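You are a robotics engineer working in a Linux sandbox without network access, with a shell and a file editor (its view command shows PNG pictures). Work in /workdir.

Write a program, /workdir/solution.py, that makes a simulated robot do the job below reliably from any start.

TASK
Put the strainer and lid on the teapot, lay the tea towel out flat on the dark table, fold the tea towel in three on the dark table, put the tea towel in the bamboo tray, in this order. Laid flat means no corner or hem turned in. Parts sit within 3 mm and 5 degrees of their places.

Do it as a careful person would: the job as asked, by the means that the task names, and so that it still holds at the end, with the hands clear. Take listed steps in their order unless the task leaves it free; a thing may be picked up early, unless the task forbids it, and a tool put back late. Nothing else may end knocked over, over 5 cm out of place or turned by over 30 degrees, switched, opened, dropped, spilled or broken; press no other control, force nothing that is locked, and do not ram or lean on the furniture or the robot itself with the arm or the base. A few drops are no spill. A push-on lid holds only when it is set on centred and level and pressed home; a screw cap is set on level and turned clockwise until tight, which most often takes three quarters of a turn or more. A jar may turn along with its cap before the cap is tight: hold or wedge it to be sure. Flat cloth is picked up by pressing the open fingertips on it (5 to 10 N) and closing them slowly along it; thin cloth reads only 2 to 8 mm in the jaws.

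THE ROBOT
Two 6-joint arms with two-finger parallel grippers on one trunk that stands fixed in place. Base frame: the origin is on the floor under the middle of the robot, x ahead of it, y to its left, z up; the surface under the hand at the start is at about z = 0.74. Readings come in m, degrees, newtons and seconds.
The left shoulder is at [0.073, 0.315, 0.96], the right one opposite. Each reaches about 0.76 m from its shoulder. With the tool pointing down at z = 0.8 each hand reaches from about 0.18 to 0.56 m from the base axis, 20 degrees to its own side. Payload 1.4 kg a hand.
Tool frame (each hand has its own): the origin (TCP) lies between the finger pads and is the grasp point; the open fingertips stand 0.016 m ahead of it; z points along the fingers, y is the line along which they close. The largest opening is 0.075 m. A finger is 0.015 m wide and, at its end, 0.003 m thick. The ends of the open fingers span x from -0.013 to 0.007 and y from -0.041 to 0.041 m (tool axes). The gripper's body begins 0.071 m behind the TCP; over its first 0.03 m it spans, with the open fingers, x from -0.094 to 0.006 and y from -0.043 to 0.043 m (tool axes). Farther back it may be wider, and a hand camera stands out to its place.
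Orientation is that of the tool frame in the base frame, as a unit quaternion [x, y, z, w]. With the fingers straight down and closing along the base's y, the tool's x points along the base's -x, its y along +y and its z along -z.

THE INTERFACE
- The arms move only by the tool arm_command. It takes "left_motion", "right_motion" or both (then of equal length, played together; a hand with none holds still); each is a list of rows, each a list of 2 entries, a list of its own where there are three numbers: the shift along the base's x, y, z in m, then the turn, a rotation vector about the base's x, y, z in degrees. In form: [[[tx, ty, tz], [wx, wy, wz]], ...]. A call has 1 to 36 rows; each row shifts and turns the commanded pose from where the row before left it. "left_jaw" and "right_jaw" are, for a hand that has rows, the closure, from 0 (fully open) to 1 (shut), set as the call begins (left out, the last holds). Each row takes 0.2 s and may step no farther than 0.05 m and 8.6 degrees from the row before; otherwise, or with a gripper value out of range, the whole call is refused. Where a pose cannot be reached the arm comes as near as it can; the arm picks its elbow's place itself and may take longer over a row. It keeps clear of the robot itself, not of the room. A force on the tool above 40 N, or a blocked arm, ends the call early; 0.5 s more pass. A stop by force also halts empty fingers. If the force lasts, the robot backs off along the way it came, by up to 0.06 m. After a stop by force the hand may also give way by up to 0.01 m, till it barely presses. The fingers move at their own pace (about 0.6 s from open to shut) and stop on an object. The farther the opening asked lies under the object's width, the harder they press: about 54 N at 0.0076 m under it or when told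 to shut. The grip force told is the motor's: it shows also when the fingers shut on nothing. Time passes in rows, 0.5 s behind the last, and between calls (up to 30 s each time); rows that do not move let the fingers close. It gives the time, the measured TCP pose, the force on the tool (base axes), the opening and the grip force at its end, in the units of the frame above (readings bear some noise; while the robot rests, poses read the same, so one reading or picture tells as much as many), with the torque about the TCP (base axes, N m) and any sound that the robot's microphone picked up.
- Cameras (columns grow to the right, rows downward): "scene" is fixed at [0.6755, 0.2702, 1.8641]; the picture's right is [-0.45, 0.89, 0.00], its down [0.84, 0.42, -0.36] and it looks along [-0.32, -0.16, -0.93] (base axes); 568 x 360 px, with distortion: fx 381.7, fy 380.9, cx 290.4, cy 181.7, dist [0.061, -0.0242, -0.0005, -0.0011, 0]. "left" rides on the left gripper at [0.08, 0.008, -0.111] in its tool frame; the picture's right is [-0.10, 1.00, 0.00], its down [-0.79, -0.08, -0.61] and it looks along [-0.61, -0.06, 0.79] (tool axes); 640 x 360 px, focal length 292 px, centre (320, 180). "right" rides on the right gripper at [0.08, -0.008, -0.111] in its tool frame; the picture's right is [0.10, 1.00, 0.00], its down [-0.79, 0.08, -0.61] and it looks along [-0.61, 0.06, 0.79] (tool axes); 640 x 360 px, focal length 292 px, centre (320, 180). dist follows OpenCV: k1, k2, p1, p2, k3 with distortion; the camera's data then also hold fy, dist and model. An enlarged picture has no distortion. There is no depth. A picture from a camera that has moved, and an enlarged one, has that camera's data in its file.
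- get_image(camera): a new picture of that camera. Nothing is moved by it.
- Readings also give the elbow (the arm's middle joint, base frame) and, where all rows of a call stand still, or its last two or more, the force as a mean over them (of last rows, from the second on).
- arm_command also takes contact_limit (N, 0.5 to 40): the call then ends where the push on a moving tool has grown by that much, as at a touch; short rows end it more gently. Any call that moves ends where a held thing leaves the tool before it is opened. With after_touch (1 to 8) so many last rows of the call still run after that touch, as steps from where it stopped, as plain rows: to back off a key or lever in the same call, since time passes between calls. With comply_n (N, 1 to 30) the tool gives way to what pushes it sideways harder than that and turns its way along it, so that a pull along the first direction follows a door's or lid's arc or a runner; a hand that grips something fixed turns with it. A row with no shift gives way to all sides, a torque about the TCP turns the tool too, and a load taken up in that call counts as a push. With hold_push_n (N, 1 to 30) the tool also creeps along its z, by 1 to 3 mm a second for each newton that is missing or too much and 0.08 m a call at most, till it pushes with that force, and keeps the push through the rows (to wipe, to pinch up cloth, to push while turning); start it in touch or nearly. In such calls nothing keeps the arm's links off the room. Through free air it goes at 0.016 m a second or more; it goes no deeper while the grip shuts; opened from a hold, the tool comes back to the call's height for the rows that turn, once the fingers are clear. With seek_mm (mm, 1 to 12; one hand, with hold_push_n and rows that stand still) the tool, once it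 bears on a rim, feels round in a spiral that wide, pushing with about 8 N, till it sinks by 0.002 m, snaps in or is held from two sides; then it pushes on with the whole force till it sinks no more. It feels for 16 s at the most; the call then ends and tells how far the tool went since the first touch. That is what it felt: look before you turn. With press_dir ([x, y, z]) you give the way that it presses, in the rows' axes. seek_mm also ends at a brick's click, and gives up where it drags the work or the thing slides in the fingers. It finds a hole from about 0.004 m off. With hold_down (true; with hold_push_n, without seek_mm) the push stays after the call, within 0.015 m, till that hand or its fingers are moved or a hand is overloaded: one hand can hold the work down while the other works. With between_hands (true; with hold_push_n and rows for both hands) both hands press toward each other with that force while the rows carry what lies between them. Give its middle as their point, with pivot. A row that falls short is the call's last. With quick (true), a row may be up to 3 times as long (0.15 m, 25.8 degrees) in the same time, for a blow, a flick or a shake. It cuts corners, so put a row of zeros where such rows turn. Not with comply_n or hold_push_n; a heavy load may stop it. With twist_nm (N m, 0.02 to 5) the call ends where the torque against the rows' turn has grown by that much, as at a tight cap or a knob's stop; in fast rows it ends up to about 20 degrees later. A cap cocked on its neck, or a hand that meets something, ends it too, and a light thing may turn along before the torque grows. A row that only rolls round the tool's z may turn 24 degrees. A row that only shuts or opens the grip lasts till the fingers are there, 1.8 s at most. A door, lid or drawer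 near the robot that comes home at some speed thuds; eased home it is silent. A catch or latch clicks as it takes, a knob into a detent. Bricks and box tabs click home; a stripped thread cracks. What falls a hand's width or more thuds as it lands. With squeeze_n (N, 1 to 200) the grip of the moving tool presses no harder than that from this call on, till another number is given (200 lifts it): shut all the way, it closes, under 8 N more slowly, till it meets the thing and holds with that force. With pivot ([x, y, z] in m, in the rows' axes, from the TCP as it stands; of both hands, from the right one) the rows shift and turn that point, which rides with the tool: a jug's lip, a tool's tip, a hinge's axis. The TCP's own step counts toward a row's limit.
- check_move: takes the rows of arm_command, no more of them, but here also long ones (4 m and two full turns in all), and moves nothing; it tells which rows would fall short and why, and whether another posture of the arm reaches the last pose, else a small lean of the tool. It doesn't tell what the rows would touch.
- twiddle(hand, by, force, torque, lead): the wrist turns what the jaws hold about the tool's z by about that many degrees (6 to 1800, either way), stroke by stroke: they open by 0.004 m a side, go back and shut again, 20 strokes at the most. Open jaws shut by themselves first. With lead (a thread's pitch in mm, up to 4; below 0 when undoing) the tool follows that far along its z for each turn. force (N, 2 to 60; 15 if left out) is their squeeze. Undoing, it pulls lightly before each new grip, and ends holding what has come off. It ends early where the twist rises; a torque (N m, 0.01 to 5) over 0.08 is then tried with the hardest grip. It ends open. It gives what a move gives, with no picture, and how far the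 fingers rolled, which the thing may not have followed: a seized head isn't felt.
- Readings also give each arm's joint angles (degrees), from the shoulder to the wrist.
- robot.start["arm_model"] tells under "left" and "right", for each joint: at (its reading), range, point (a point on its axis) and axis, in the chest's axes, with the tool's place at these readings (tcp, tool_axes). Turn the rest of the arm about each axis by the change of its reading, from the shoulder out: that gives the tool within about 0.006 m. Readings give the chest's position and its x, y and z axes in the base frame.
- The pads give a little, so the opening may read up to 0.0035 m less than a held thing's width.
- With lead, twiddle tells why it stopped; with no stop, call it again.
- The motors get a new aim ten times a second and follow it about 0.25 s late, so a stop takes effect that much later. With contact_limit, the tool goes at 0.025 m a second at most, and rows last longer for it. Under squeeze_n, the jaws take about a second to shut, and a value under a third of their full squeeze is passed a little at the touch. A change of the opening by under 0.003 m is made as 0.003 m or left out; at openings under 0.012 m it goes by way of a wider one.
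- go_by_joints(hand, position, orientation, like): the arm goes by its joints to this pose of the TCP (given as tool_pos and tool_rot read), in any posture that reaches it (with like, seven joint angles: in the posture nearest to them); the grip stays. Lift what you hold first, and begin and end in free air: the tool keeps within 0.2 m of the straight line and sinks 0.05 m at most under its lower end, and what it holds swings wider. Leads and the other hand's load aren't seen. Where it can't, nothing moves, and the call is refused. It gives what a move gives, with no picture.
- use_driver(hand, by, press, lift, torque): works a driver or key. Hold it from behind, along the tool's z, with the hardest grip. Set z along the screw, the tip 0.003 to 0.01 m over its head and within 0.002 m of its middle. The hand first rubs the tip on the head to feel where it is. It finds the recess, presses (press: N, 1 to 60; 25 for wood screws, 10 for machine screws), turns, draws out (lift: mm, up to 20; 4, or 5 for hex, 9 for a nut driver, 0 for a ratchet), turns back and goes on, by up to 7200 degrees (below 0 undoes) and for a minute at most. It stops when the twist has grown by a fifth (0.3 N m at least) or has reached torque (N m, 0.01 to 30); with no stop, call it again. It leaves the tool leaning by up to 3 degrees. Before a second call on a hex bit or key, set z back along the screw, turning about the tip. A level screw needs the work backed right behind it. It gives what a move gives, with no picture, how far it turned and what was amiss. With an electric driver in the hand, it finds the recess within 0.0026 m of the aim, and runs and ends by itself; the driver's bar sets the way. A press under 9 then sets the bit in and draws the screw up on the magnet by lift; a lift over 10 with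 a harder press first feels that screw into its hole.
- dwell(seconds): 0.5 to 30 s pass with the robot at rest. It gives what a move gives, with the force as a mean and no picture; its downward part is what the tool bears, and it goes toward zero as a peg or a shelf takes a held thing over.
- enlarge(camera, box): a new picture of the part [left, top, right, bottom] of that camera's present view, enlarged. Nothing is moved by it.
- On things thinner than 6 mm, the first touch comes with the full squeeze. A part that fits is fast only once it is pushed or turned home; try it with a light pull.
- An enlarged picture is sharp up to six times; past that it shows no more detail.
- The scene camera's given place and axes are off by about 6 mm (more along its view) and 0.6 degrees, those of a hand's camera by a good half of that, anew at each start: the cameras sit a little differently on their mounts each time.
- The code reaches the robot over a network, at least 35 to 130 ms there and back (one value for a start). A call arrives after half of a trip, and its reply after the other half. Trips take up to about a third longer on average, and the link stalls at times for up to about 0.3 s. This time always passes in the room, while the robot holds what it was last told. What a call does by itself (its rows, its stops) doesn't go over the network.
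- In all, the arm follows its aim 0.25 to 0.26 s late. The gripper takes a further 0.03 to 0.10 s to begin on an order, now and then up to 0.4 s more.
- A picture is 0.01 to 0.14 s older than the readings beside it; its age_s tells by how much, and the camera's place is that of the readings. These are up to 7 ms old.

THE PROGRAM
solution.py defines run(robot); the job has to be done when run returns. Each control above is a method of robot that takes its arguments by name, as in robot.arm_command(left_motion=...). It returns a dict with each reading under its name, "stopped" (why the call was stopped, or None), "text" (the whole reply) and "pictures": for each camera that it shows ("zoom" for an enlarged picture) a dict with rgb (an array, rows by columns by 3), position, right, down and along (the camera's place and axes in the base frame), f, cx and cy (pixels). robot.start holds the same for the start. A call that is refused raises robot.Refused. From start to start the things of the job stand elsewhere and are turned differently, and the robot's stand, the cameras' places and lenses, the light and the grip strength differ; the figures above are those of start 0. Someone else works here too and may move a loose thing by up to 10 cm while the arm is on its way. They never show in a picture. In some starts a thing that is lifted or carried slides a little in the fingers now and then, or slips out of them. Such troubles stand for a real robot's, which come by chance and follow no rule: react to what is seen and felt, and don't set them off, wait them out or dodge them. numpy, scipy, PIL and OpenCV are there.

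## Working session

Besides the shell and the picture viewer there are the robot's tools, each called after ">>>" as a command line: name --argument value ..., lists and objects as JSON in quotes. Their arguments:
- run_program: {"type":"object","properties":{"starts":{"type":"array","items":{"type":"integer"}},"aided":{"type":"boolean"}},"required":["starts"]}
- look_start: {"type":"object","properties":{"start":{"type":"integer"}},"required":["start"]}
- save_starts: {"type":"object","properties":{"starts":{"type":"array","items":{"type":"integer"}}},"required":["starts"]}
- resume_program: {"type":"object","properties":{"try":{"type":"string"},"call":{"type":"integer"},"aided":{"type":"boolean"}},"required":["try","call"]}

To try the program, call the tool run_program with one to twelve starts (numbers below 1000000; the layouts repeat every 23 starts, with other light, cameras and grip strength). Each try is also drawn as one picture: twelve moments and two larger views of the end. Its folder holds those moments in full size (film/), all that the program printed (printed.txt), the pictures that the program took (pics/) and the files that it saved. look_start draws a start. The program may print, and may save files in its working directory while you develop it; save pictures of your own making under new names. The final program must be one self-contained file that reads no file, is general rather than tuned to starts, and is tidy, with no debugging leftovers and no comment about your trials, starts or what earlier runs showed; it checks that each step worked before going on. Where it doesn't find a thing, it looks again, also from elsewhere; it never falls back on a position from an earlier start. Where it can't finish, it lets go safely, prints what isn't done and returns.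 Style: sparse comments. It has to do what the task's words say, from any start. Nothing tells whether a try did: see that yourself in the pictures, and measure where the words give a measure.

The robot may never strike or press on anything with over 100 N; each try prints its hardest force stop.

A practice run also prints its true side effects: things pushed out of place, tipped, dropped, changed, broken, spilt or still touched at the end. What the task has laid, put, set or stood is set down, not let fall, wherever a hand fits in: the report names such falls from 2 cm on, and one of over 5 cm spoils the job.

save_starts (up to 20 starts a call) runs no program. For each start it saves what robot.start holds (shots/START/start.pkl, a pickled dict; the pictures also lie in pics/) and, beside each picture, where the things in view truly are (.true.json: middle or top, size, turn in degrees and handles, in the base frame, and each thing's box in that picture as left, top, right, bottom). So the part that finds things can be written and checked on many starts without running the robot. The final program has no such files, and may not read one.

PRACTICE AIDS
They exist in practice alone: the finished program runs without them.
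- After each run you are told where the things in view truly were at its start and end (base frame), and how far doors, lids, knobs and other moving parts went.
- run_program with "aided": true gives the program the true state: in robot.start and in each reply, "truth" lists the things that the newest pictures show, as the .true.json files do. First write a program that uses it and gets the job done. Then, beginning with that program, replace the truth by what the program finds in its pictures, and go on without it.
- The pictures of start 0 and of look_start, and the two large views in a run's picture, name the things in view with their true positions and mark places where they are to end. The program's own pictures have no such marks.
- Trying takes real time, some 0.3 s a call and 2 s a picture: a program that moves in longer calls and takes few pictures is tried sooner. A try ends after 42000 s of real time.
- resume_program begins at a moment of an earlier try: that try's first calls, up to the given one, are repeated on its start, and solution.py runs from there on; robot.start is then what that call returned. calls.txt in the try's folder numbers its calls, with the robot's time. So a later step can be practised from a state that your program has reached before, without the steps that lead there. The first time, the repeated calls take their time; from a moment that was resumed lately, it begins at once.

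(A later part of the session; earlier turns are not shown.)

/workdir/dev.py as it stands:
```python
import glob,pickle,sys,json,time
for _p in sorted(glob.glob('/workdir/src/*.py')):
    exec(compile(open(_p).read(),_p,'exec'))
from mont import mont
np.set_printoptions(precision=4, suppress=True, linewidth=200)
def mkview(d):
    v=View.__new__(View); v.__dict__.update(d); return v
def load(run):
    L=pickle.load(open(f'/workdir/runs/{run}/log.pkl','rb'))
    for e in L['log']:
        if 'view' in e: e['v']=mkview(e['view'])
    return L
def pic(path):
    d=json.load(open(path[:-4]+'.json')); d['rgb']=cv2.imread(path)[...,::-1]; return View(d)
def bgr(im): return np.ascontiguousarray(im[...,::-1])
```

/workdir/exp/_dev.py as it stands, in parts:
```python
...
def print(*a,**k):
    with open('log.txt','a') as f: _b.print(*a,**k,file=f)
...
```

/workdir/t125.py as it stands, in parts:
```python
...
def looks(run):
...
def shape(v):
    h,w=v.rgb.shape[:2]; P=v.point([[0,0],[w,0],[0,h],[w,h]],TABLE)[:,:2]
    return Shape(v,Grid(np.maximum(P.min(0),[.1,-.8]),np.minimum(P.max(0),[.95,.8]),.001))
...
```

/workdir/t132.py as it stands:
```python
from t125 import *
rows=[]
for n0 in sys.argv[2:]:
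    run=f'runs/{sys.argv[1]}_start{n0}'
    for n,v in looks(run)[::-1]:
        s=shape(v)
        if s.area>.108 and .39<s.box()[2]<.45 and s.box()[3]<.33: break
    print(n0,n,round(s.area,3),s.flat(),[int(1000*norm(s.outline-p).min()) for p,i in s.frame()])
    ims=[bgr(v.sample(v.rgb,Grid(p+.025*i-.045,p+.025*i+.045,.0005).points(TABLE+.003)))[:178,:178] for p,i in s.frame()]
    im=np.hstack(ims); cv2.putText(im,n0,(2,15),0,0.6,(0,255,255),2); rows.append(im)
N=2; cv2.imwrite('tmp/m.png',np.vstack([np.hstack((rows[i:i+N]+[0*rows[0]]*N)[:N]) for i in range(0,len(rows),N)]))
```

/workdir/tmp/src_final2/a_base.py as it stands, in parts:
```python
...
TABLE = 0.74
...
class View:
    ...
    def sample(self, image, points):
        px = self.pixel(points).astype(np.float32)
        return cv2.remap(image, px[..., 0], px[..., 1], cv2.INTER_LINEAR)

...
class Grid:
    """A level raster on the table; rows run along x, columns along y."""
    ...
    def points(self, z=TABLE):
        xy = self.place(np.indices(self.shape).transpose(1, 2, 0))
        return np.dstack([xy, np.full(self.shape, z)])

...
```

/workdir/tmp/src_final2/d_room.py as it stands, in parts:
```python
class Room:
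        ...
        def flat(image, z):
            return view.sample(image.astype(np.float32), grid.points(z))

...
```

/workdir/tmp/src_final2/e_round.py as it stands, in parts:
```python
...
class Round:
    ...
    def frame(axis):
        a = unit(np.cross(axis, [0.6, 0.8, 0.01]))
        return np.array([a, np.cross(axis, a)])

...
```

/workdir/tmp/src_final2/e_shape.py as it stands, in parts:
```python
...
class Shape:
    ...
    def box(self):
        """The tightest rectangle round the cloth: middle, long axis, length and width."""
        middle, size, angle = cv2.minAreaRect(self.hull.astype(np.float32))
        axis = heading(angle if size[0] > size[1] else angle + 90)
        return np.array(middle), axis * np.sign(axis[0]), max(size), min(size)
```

View /workdir/tmp/m.png

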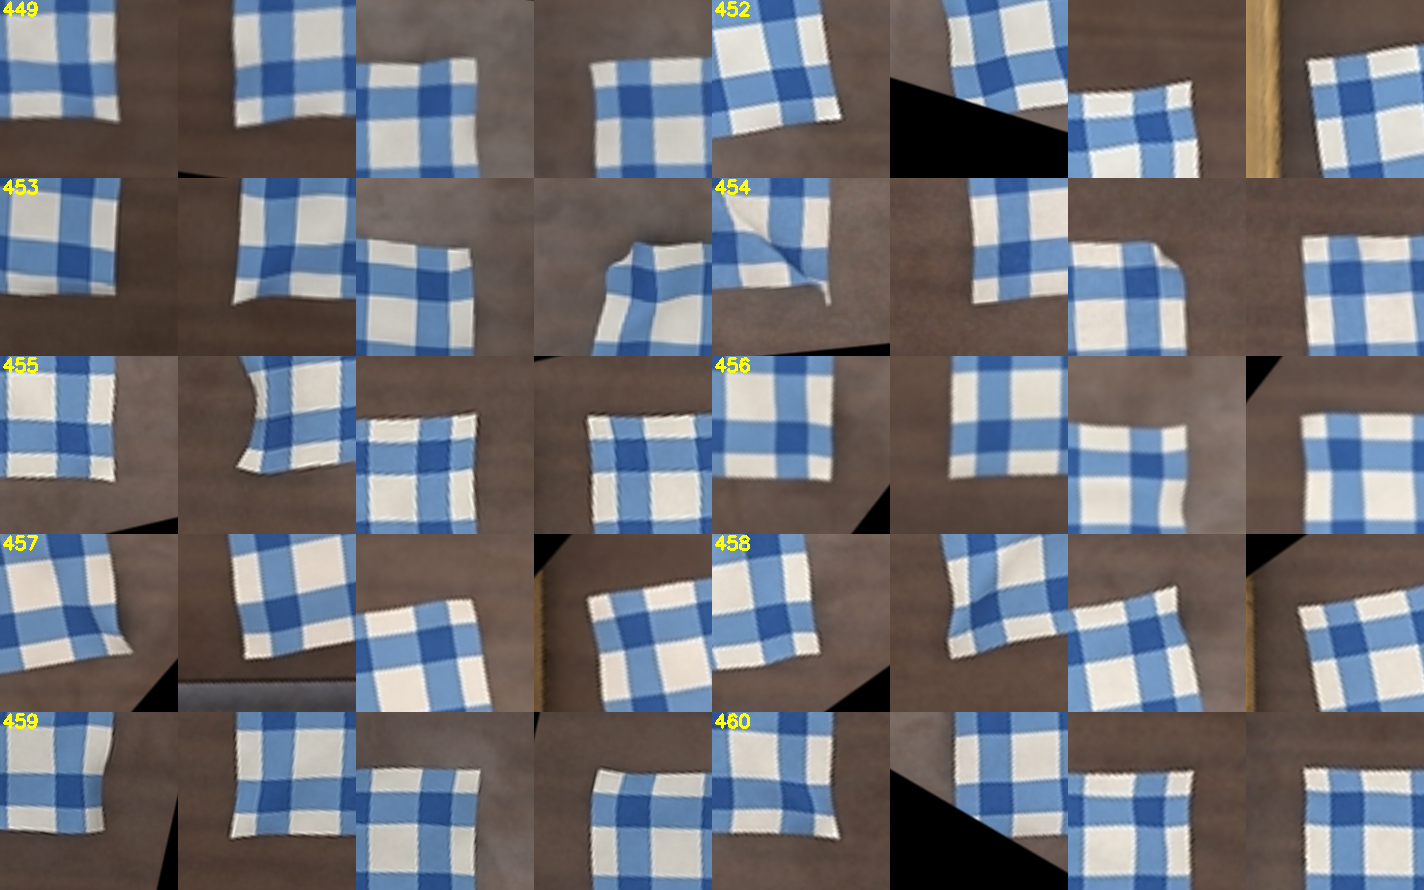

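View /workdir/tmp/m2.png

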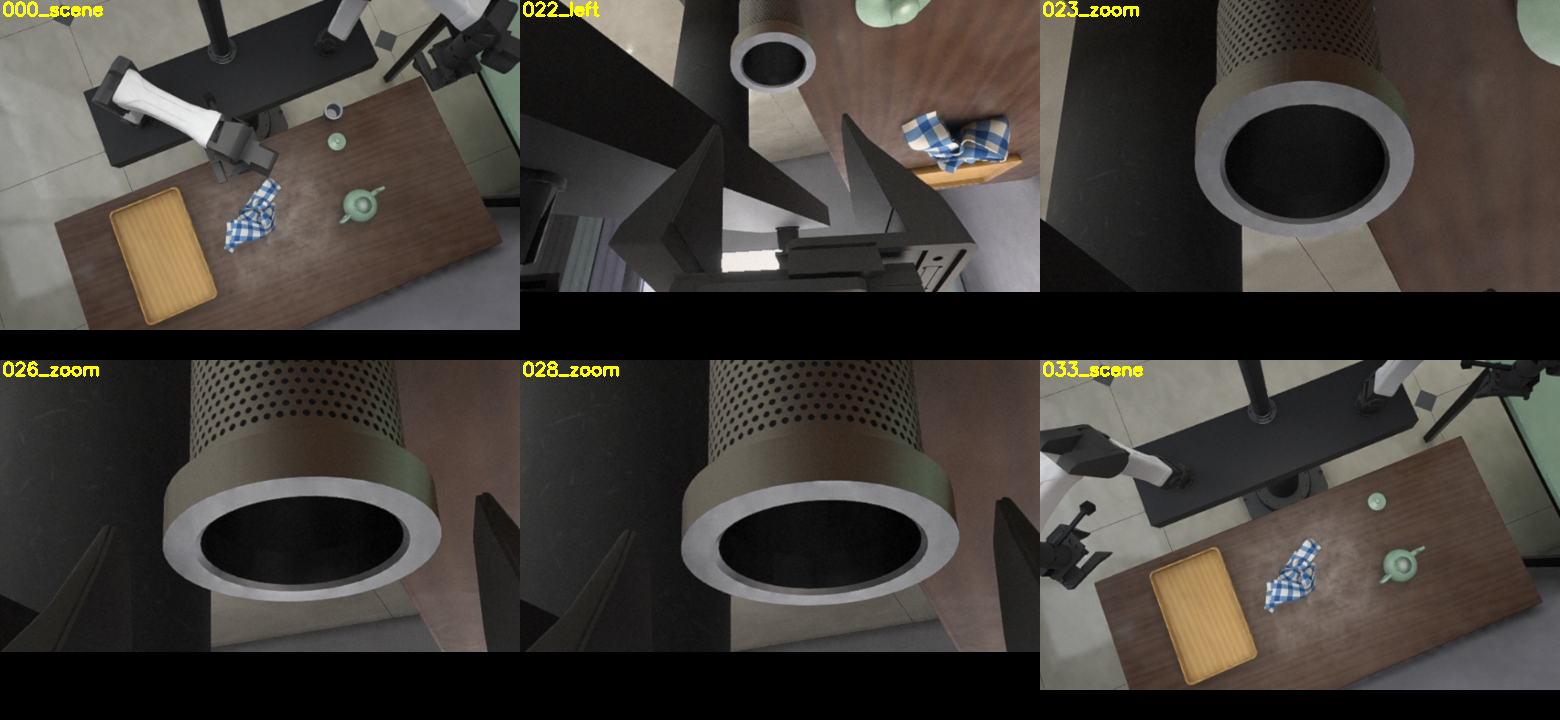

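```bash
cd /workdir; cp solution.py tmp/solution_final2.py; cat > solution.py <<'E'
def run(robot):
    print(robot.start["stopped"])
    print(robot.start["text"][:900])
E
```

```text
(no output)
```

>>> resume_program --try "088_start451" --call 27 --aided true

```text
start 451: the program ran to its end; ended at 34 s after 0 calls; force stops 0; side effects: tea strainer on the floor; picture: runs/089_start451/film.png
truly, at the start (base frame, m): teapot middle [0.555, 0.221, 0.778], turned -72.0 degrees; tea strainer middle [0.245, 0.259, 0.77], turned -109.0 degrees; teapot lid middle [0.337, 0.242, 0.757], turned -179.0 degrees; tea towel middle [0.46, -0.1, 0.762], its own corners [[0.409, 0.012, 0.741], [0.386, -0.069, 0.741], [0.541, -0.212, 0.741], [0.446, -0.167, 0.754]], 19% lying open; dark table top [0.535, -0.05, 0.74], turned -90.0 degrees; towel tray top [0.46, -0.41, 0.746], turned -90.0 degrees
truly, at the end (base frame, m): teapot middle [0.555, 0.221, 0.778], turned -72.0 degrees; tea strainer middle [0.287, 0.514, 0.027], turned -83.0 degrees; teapot lid middle [0.337, 0.242, 0.757], turned -179.0 degrees; tea towel middle [0.46, -0.1, 0.762], its own corners [[0.409, 0.012, 0.741], [0.386, -0.069, 0.741], [0.541, -0.212, 0.741], [0.446, -0.167, 0.754]], 19% lying open; dark table top [0.535, -0.05, 0.74], turned -90.0 degrees; towel tray top [0.46, -0.41, 0.746], turned -90.0 degrees; bamboo tray middle [0.46, -0.41, 0.751], turned -90.0 degrees
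stopped in row 5 (left hand): the held thing left the tool; the commanded pose is now the measured one
t: 33.5
left_tool_pos: [0.2948, 0.2585, 0.9068]
left_tool_rot: [0.569, 0.802, -0.137, 0.118]
left_wrist_force: [0.1, -0.6, -0.5]
left_ft_torque: [-0.03, 0.02, -0.03]
left_gripper_width: 0.0135
left_gripper_force: 0.1
left_joint angles: [5.0, -4.9, 0.0, 125.2, 55.7, 69.5, -65.0]
left_elbow: [0.0569, 0.3, 1.223]
right_tool_pos: [0.1898, -0.5338, 0.9882]
right_tool_rot: [0.519, 0.855, -0.002, 0.013]
right_wrist_force: [1.1, -0.1, 0.5]
right_ft_torque: [0.03, 0.03, 0.0]
right_gripper_width: 0.0751
right_gripper_force: 0.0
right_joint angles: [-61.5, 7.2, 0.0, 94.8, 76.5, 89.5, 1.1]
right_elbow: [0.085, -0.347, 1.222]
left joints allow a turn about the tool's z of: [50.0, -200.0]
chest position: [0.0001, -0.0003, 0.96]
chest axes: [[1.0, 0.0, 0.0], [0.0, 1.0, 0.0], [0.0, 0.0, 1.0]]
heard: thud, thud, thud
stopped in row 5 (left hand): the held thing left the tool; the commanded pose is now th
```

```bash
cd /workdir; cp tmp/solution_final2.py solution.py; cmp solution.py runs/088_start451/solution.py && echo restored
```

```text
restored
```

```bash
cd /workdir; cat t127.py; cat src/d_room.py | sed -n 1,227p
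```

```text
# all looks of a final run
from t125 import *
ims=[]
for n,v in looks('runs/'+sys.argv[1])[int(sys.argv[2]):int(sys.argv[3])]:
    im=bgr(v.sample(v.rgb,Grid([.17,-.6],[.83,.45],.0035).points(TABLE+.003))); cv2.putText(im,str(n),(2,13),0,0.5,(0,255,255),2); ims.append(im)
N=6; cv2.imwrite('tmp/m2.png',np.vstack([np.hstack((ims[i:i+N]+[0*ims[0]]*N)[:N]) for i in range(0,len(ims),N)]))


class Room:
    """What stands on the table, as the scene camera shows it."""

    RIM = TABLE + 0.022
    POT_TOP = TABLE + 0.076

    def __init__(self):
        self.near = self.far = self.ends = None
        self.tray = self.pot = None
        self.pot_axis = np.array([1.0, 0.0])
        self.loose, self.parts, self.suspects, self.pot_top = {"strainer", "lid"}, {}, {}, self.POT_TOP
        self.cloth = np.zeros((0, 2))

    def survey(self, view):
        """Finds the table, the tray and the tea things; returns their names."""
        grid = Grid([0.0, -1.0], [1.1, 1.0], 0.002)
        colours = Colours(view.rgb)

        def flat(image, z):
            return view.sample(image.astype(np.float32), grid.points(z))

        def parts(mask, z, least):
            return blobs(flat(mask, z) > 0.5, least / grid.cell ** 2)

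        core = (flat(colours.wood, TABLE) > 0.99) & (abs(grid.points()[..., :2] - [0.53, 0]) < [0.2, 0.45]).all(-1)
        warm, leafy = (np.median(flat(image, TABLE)[core]) for image in (colours.warm, colours.leafy))
        wooden = morph(morph(colours.wood & (colours.leafy < leafy + 0.035) | colours.bamboo, cv2.MORPH_OPEN, 2), cv2.MORPH_CLOSE, 3)
        for top in parts(wooden, TABLE, 0.15)[:self.near is None]:
            near, far, ys = (grid.low[k] + grid.cell * np.nonzero(top.sum(1 - k) > share * top.sum(1 - k).max())[0]
                             for k, share in ((0, 0.55), (0, 0.25), (1, 0.4)))
            self.near, self.far, self.ends = near[0], np.clip(far[-1], near[0] + 0.575, near[0] + 0.6), ys[[0, -1]]
        if self.near is None:
            return []
        seen = {}
        for tray in parts(morph(colours.bamboo, cv2.MORPH_CLOSE, 2), self.RIM - 0.006, 0.07)[:1]:
            middle, size, angle = cv2.minAreaRect(grid.place(np.argwhere(tray)).astype(np.float32))
            axis = heading(angle if size[0] > size[1] else angle + 90)
            seen["tray"], self.tray = middle, (np.array(middle), axis * np.sign(axis[0]), np.array([max(size), min(size)]) / 2)
        green = morph(colours.leafy > leafy + 0.11, cv2.MORPH_CLOSE, 1) & (colours.warm < warm - 0.12) & (colours.light > 3.2)
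        self.suspects = {"strainer": [], "lid": []}
        for name, z, radii in (("pot", 0.045, (0.042, 0.065)), ("lid", 0.015, (0.016, 0.036))):
            widest = radii[0]
            for blob in parts(green, TABLE + z, 0.001):
                blob = ndimage.binary_fill_holes(morph(blob, cv2.MORPH_CLOSE, 4))
                depth = cv2.distanceTransform(blob.astype(np.uint8), cv2.DIST_L2, 5) * grid.cell
                if name == "lid" and self.pot is not None:
                    depth = depth * (norm(grid.points()[..., :2] - self.pot) > 0.07)
                middle = grid.place(np.argwhere(depth >= 0.85 * depth.max()).mean(0))
                if widest < depth.max() < radii[1] and self.on_table(middle) > -0.01:
                    seen[name], widest = middle, depth.max()
                    if name == "pot":
                        spread = grid.place(np.argwhere(blob)) - middle
                        self.pot, self.pot_axis = middle, np.linalg.eigh(spread.T @ spread)[1][:, 1]
                    else:
                        self.suspects[name].insert(0, middle)
        grey = flat((colours.warm < warm - 0.15) & ~morph(green, cv2.MORPH_OPEN, 1), TABLE + 0.06)
        cloth = flat(morph(colours.blue, cv2.MORPH_OPEN, 1), TABLE + 0.06)
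        self.cloth = grid.place(np.argwhere(flat(morph(colours.blue, cv2.MORPH_OPEN, 1), TABLE + 0.01) > 0.5))
        light = flat(np.log(view.rgb.mean(2) + 1), TABLE + 0.06)
        r = norm(np.indices((61, 61)).T - 30) * grid.cell

        def mean(image, low, high):
            ring = np.float32((r > low) & (r < high))
            return cv2.filter2D(image, -1, ring / ring.sum())

        flange = np.clip(mean(light, 0.023, 0.028) - mean(light, 0.014, 0.02), 0, 0.3) / 0.3
        score = mean(grey, 0.01, 0.028) * (0.85 + 0.3 * flange) - 0.3 * mean(grey, 0.033, 0.044) - mean(grey, 0.044, 0.06)
        score = (score - 3 * mean(cloth, 0, 0.028)) * (self.on_table(grid.points()) > -0.01)
        while score.max() > 0.25 and len(self.suspects["strainer"]) < 4:
            place = grid.place(np.unravel_index(score.argmax(), score.shape))
            score[norm(grid.points()[..., :2] - place) < 0.05] = 0
            self.suspects["strainer"].append(place)
            seen.setdefault("strainer", place)
        self.parts = {name: at(seen[name], TABLE + top) for name, top in (("strainer", 0.06), ("lid", 0.035))
                      if name in seen and name in self.loose}
        return list(seen)

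    def lift(self, name):
        self.loose.discard(name)
        self.parts.pop(name, None)

    def on_table(self, p):
        """Level distance inward from the table's nearest edge."""
        return np.min([p[..., 0] - self.near, self.far - p[..., 0], p[..., 1] - self.ends[0], self.ends[1] - p[..., 1]], 0)

    def off_tray(self, p):
        """Level distance from the tray's rim, below zero inside it."""
        middle, axis, half = self.tray
        d = abs((p[..., :2] - middle) @ np.array([axis, left_of(axis)]).T) - half
        return norm(np.maximum(d, 0)) + np.minimum(d.max(-1), 0)

    def solids(self):
        """Upright cylinders (middle, radius, top) round the tea things."""
        pot = [(self.pot, 0.053, self.POT_TOP + 0.005), (self.pot, 0.032, self.pot_top)]
        pot += [(self.pot + s * self.pot_axis * 0.072, 0.025, self.POT_TOP) for s in (1, -1)]
        return pot + [(p[:2], 0.033, p[2]) for p in self.parts.values()]

    def off_things(self, p):
        return np.min([norm(p[..., :2] - middle) - radius for middle, radius, _ in self.solids()], 0)

    def free(self, p):
        """Level distance from anything on the table, and from its edge."""
        return min(self.on_table(p), self.off_things(p), self.off_tray(p), norm(self.cloth - p[:2]).min(initial=1) - 0.015)

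    def clearance(self, p):
        """Distance of points from the table, the wall behind it, the robot's stand and the things."""
        x, y, z = np.moveaxis(p, -1, 0)
        columns = [(norm(p[..., :2] - middle) - radius, top) for middle, radius, top in self.solids()]
        columns += [(abs(self.off_tray(p) + 0.003) - 0.003, self.RIM), (np.maximum(x - 0.13, abs(y) - 0.4), 0.92)]
        gaps = [np.hypot(np.maximum(d, 0), np.maximum(z - top, 0)) + np.minimum(np.maximum(d, z - top), 0)
                for d, top in columns]
        return np.min(gaps + [z - TABLE, self.far - x], 0)


class Planner:
    """Chooses how a hand is turned along a path of its fingertips."""

    BODY = np.array([[x, y, -0.082, 0.012] for x in (-0.085, -0.044, -0.003) for y in (-0.04, 0.04)]
                    + [[-0.02, y, -0.035, 0.012] for y in (-0.025, 0.025)]
                    + [[0.085, 0, -0.115, 0.025], [0.035, 0, -0.13, 0.015]]
                    + [[-0.044, 0, z, 0.04] for z in (-0.125, -0.175)])
    TRANSIT = 0.93

    def __init__(self, rig, room):
        self.rig, self.room = rig, room
        self.angles = np.array([(yaw, lean) for yaw in range(-180, 180, 5) for lean in (-36, -24, -12, 0, 10, 20, 30, 38)])
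        self.level = np.array([tool(yaw, lean) for yaw, lean in self.angles])
        tilts = [turn(tilt * at(heading(side - 90), 0)) for tilt in range(10, 130, 10)
                 for side in (0, 12, -12, 25, -25, 50, -50, 90, -90, 135, -135, 180) if tilt < 100 or abs(side) < 30]
        spins = [turn([0, 0, s * spin]) for spin in (0, 15, 30, 45, 65, 90, 120, 150) for s in (1, -1)][1:]
        self.changes = np.array([tilt @ spin for tilt in [np.eye(3)] + tilts for spin in spins])

    def strain(self, hand, tip, rots, other=None):
        """Joint angles, and a cost that is over one where limits, things or the other hand are in the way."""
        arm = self.rig.arms[hand]
        pos = tip - TIP * rots[..., 2]
        error = self.rig.drift[hand].predict(tip, tool(bearing(tip[:2] - arm.base), 20))[0]
        q, margin = arm.margin(pos - error[3:] / 1000, turn(-error[:3]) @ rots)
        body = pos[..., None, :] + self.BODY[:, :3] @ np.swapaxes(rots, -1, -2)
        gap = (self.room.clearance(body) - self.BODY[:, 3]).min(-1)
        cost = over(-margin, -9, 7) + over(-gap, -0.018, 0.012) + over(-gap, -0.009, 0.002)
        if other is not None:
            side = (body - (tip + other) / 2) @ unit((tip - other) * [1, 1, 0]) - self.BODY[:, 3]
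            apart = self.off_arm(OTHER[hand], other, body) - self.BODY[:, 3]
            cost = cost + over(-side.min(-1), -0.02, 0.012) + over(-side[..., -1], -0.08, 0.012) + over(-apart.min(-1), -0.11, 0.015)
        return q, cost

    def off_arm(self, hand, tip, p):
        """Level distance of points from an arm that reaches to a tip."""
        base = self.rig.arms[hand].base
        line, p = tip[..., :2] - base, p[..., :2] - base
        return norm(p - np.clip(dot(p, line) / dot(line, line), 0, 1)[..., None] * line)

    def grips(self, spots):
        """Turns for pinches at (place, closing direction, closure), clear of things and of each other; and their cost."""
        rots, total = {}, 0
        for hand, (spot, closing, _) in spots.items():
            other = at(spots[OTHER[hand]][0], TABLE) if len(spots) == 2 else None
            askew = abs(wrap(2 * (self.angles[:, 0] + 90 - bearing(closing)))) / 2
            (q, low), (_, high) = (self.strain(hand, at(spot, z), self.level, other) for z in (TABLE, TABLE + 0.06))
            fingers = at(spot, 0) + self.level @ [0, 1, 0] * np.linspace(-0.022, 0.022, 5)[:, None, None]
            rim = over(-abs(self.room.off_tray(fingers) + 0.003).min(0), -0.021, 0.003)
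            things = over(-self.room.off_things(fingers).min(0), -0.02, 0.004)
            roll = (q[:, 5] / 200) ** 2 + over(abs(q[:, 5]), 90, 12)
            cost = (askew / 30) ** 2 + (self.angles[:, 1] / 45) ** 2 + roll + 2 * (low + high) + rim + things
            rots[hand], total = self.level[cost.argmin()], total + cost.min()
        return rots, total

    def choices(self, hand, tip, wish, other, exact=False):
        """Turns of a hand at a tip, with their joint angles and a cost that grows away from the wished turn."""
        outward = turn([0, 0, bearing(tip[:2] - self.rig.arms[hand].base)])
        rots = wish[None] if exact else outward @ self.changes @ outward.T @ wish
        q, cost = self.strain(hand, tip, rots, other)
        return rots, q, 4 * cost + 0.5 * (3 - np.einsum("nij,ij->n", rots, wish))

    def route(self, hand, tips, wishes, others, exact):
        """Poses through the tips that work the wrist little and keep near the wished turns."""
        best, joints, back = np.zeros(1), self.rig.arms[hand].solve(*self.rig.reading(hand))[0][None], []
        for k, (tip, wish, other) in enumerate(zip(tips, wishes, others)):
            rots, q, cost = self.choices(hand, tip, wish, other, exact and k == len(tips) - 1)
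            keep = np.argsort(cost)[:500]
            total = best[:, None] + (((joints[:, None] - q[keep]) / 45) ** 2).sum(-1) + cost[keep]
            best, joints = total.min(0), q[keep]
            back.append((rots[keep], total.argmin(0)))
        path, k = [], best.argmin()
        for tip, (rots, previous) in zip(tips[::-1], back[::-1]):
            path.append((tip - TIP * rots[k][:, 2], rots[k]))
            k = previous[k]
        return path[::-1]

    def paths(self, tips, ends, exact=False):
        """Poses that take the fingertips through their points while the hands turn toward the given ends."""
        tips = {h: np.r_[[self.rig.tip(h)], points] for h, points in tips.items()}
        legs = np.max([norm(np.diff(points, axis=0)) for points in tips.values()], 0)
        knots = np.concatenate([k + np.arange(1, n + 1) / n for k, n in enumerate(np.ceil(legs / 0.09 + 1e-6))])
        share = np.interp(knots, range(len(legs) + 1), np.r_[0, np.cumsum(legs + 1e-6)])
        tips = {h: np.stack([np.interp(knots, range(len(points)), c) for c in points.T], 1) for h, points in tips.items()}
        paths = {}
        for h, points in tips.items():
            start = self.rig.rot(h)
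            change = turn_of(ends[h] @ start.T)
            wishes = [turn(change * s) @ start for s in share / share[-1]]
            paths[h] = self.route(h, points, wishes, tips.get(OTHER[h], [None] * len(points)), exact)
        return paths

    def follow(self, tips, ends, exact=False, **options):
        return self.rig.move(self.paths(tips, ends, exact), **options)

    def travel(self, goals, **options):
        """Brings hands over the things on the table to poses given as (fingertips, turn); False if one doesn't get there."""
        tips = {}
        for h, (tip, _) in goals.items():
            here = self.rig.tip(h)
            far = norm(tip[:2] - here[:2]) > 0.03
            tips[h] = [at(p, max(p[2], self.TRANSIT)) if far else p for p in (here, tip)] + [tip]
        self.follow(tips, {h: rot for h, (_, rot) in goals.items()}, exact=True, **options)
        self.rig.settle(goals)
        return all(norm(self.rig.tip(h) - tip) < 0.035 for h, (tip, _) in goals.items())

    def park(self, hands=HANDS, way=0):
        """Takes hands out of the scene camera's way, to one of several places."""
        goals = {h: self.rig.polar(h, *Rig.ASIDE[way % 3], 0.97) for h in hands}
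        goals = {h: goal for h, goal in goals.items() if norm(goal[0] - self.rig.tip(h)) > 0.04}
        if goals:
            self.travel(goals)
```

```bash
cd /workdir; cat > t133.py <<'E'
# story of a long final run: every look, small; near-flat ones with the reason of rejection
from t125 import *
import pickle
run='runs/'+sys.argv[1]; Ls=looks(run); S=[]
for n,v in Ls:
    s=shape(v)
    if s.area<.005: continue
    S.append((n,v,s))
ims=[];cs=[]
for n,v,s in S:
    im=bgr(v.sample(v.rgb,Grid([.2,-.48],[.83,.42],.0062).points(TABLE+.003))).copy(); cv2.putText(im,str(n),(2,11),0,0.4,(0,255,255),1); ims.append(im)
    _,ax,l,w=s.box()
    if s.area>.108:
        print(n,f'{s.area:.3f} {l:.3f}x{w:.3f}',s.flat(),end=' | ')
        c=np.hstack([bgr(v.sample(v.rgb,Grid(p+.03*i-.05,p+.03*i+.05,.001).points(TABLE+.003)))[:99,:99] for p,i in s.frame()]); c=np.hstack([c,0*c[:,:6]]); cv2.putText(c,f'{n} {"F" if s.flat() else ""}',(2,13),0,0.5,(0,255,255),2); cs.append(c)
def sheet(ims,N,f): cv2.imwrite(f,np.vstack([np.hstack((ims[i:i+N]+[0*ims[0]]*N)[:N]) for i in range(0,len(ims),N)]))
sheet(ims,12,'tmp/m2.png'); sheet(cs,4,'tmp/m.png'); print(len(S))
E
python3 t133.py 088_start450
```

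```text
180 0.120 0.416x0.302 False | 496 0.109 0.413x0.299 False | 651 0.112 0.412x0.297 False | 721 0.116 0.418x0.299 False | 765 0.118 0.414x0.297 False | 859 0.120 0.416x0.298 False | 897 0.120 0.414x0.301 False | 1095 0.117 0.416x0.297 False | 1431 0.116 0.415x0.295 False | 1481 0.111 0.411x0.292 False | 1650 0.112 0.407x0.297 False | 112
```

View /workdir/tmp/m2.png

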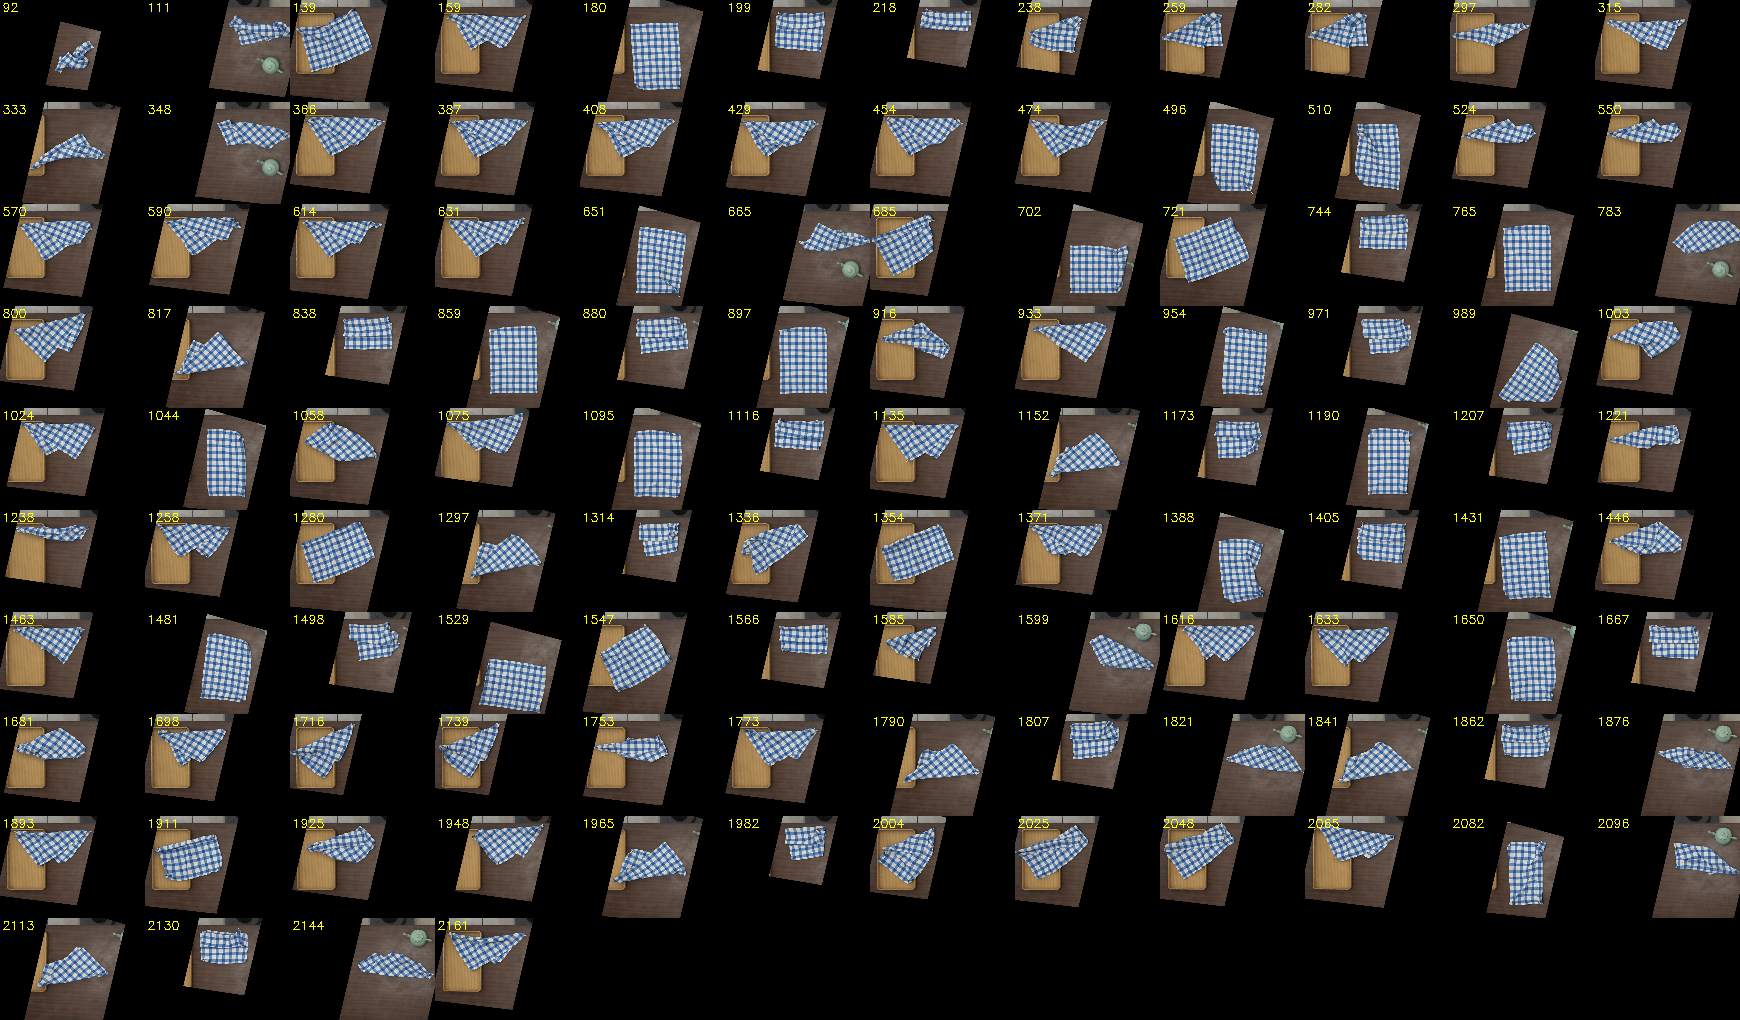

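View /workdir/tmp/m.png

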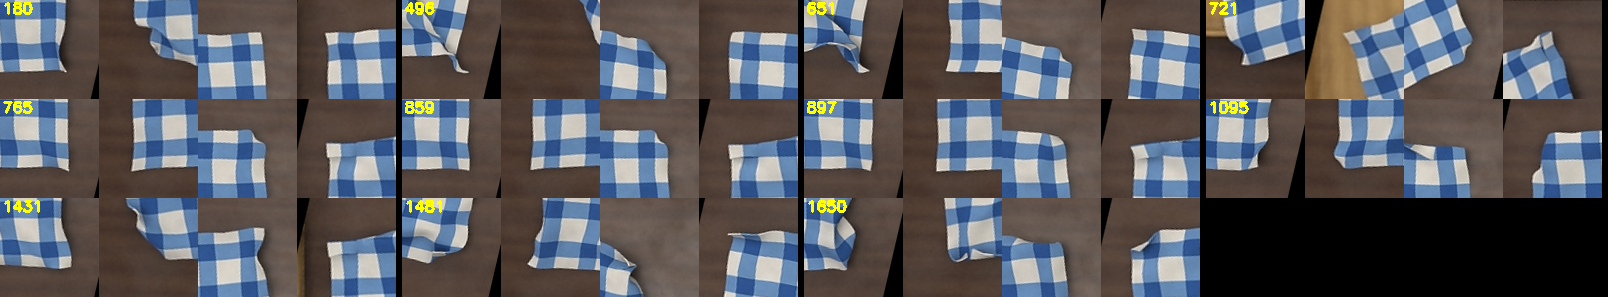

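```bash
cd /workdir; python3 - <<'E'
import cv2,numpy as np,glob,os,json
P='runs/088_start450/pics/'
fs=[f for f in sorted(glob.glob(P+'*.png'),key=lambda f:int(os.path.basename(f).split('_')[0])) if 763<=int(os.path.basename(f).split('_')[0])<=817 and 'zoom' not in f]
ims=[]
for f in fs:
    im=cv2.imread(f); im=cv2.resize(im,(480,290)); j=json.load(open(f[:-3]+'json'))
    cv2.putText(im,os.path.basename(f),(2,15),0,0.6,(0,255,255),2); ims.append(im); print(os.path.basename(f),j.get('position'),j.get('along'))
N=4; cv2.imwrite('tmp/m2.png',np.vstack([np.hstack((ims[i:i+N]+[0*ims[0]]*N)[:N]) for i in range(0,len(ims),N)]))
E
sed -n 755,812p runs/088_start450/calls.txt | awk '{printf "%s:%s:%s  ",$1,$2,substr($4,1,5)}'; echo; cat exp/e32.py
```

```text
764_scene.png [0.4854, 0.3905, 1.8133] [-0.0765, -0.3298, -0.9409]
767_left.png [0.3171, 0.209, 0.9906] [0.1929, -0.5761, -0.7942]
782_scene.png [0.4854, 0.3905, 1.8133] [-0.0765, -0.3298, -0.9409]
785_left.png [0.3726, 0.3786, 0.9901] [0.1542, 0.5931, -0.7902]
786_right.png [0.4425, -0.0769, 0.9758] [-0.0839, 0.7423, -0.6648]
799_scene.png [0.4854, 0.3905, 1.8133] [-0.0765, -0.3298, -0.9409]
802_left.png [0.2345, 0.0942, 1.0064] [0.105, -0.4146, -0.904]
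803_right.png [0.2953, -0.3068, 0.988] [0.3887, -0.4862, -0.7826]
816_scene.png [0.4854, 0.3905, 1.8133] [-0.0765, -0.3298, -0.9409]
755:1371.0:enlar  756:1375.8:arm_c  757:1375.9:get_i  758:1376.5:get_i  759:1378.0:arm_c  760:1379.6:arm_c  761:1385.3:arm_c  762:1389.9:arm_c  763:1390.7:arm_c  764:1391.4:arm_c  765:1394.1:arm_c  766:1395.5:dwell  767:1398.8:arm_c  768:1400.8:arm_c  769:1402.0:arm_c  770:1406.5:arm_c  771:1406.5:get_i  772:1407.0:enlar  773:1409.3:arm_c  774:1409.6:get_i  775:1410.4:enlar  776:1414.6:arm_c  777:1414.7:get_i  778:1415.3:get_i  779:1417.1:arm_c  780:1419.3:arm_c  781:1420.5:arm_c  782:1424.8:arm_c  783:1425.6:arm_c  784:1426.4:arm_c  785:1427.3:arm_c  786:1428.1:arm_c  787:1431.1:arm_c  788:1435.8:arm_c  789:1437.0:arm_c  790:1438.2:arm_c  791:1442.1:arm_c  792:1442.2:get_i  793:1442.7:enlar  794:1446.3:arm_c  795:1446.4:get_i  796:1446.9:get_i  797:1448.4:arm_c  798:1450.4:arm_c  799:1456.2:arm_c  800:1457.0:arm_c  801:1458.4:arm_c  802:1460.2:arm_c  803:1461.5:arm_c  804:1466.6:arm_c  805:1467.4:arm_c  806:1468.2:arm_c  807:1468.9:arm_c  808:1471.2:arm_c  809:1475.7:arm_c  810:1478.1:arm_c  811:1479.3:arm_c  812:1483.4:arm_c  
def true_corners(T):
    T.find(); return np.array(_last()['truth']['own_corners'])
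def iron(T,hand,spot,across,c0=.9,c1=.15,steps=1,push=None,extra=0):
    rig=T.rig; spots={hand:(spot,across,c0)}; rots=T.planner.grips(spots)[0]; T.corners={hand:Corner(spot,across,1,False)}
    T.planner.travel({hand:(at(spot,T.HOVER),rots[hand])},jaws={hand:c0}); rig.sight(hand); T.press(spots,rots)
    if extra: rig.shift({hand:-extra*UP})
    keep(rig,'handa',rig.look(hand,[160,90,480,270])); rep(rig,'pressed',[hand])
    for c in np.linspace(c0,c1,steps+1)[1:]: rig.jaws({hand:c},rows=2); rep(rig,'opened',[hand])
    keep(rig,'handb',rig.look(hand,[160,90,480,270]))
    rig.settle([hand]); rig.shift({hand:.05*UP})
def curls(T,ways):
    for k,inx,iny,ang,o in ways:
        c=true_corners(T); a=unit((c[0]-c[1])[:2]); b=left_of(a)*np.sign(left_of(a)@(c[2]-c[1])[:2])
        if k==3: a,b=-a,-b
        print('IRON',k,inx,iny,ang,o,c[k])
        iron(T,'left' if k==1 else 'right',c[k,:2]+inx*a+iny*b,unit(np.cos(np.radians(ang))*a+np.sin(np.radians(ang))*b),**o)
FIRST=73; S='070_start418'
JOBS=[(S,'curls',dict(ways=[(1,.008,.02,90,dict(c0=.55,extra=.01)),(1,.012,.022,70,dict(c0=.5,extra=.02)),(1,.022,.008,0,dict(c0=.55,extra=.015)),(3,.006,.025,90,dict(c0=.5,extra=.015)),(1,.012,.012,135,dict(c0=.7,extra=.015)),(1,.005,.015,90,dict(c0=.95,extra=.02))]))]
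```

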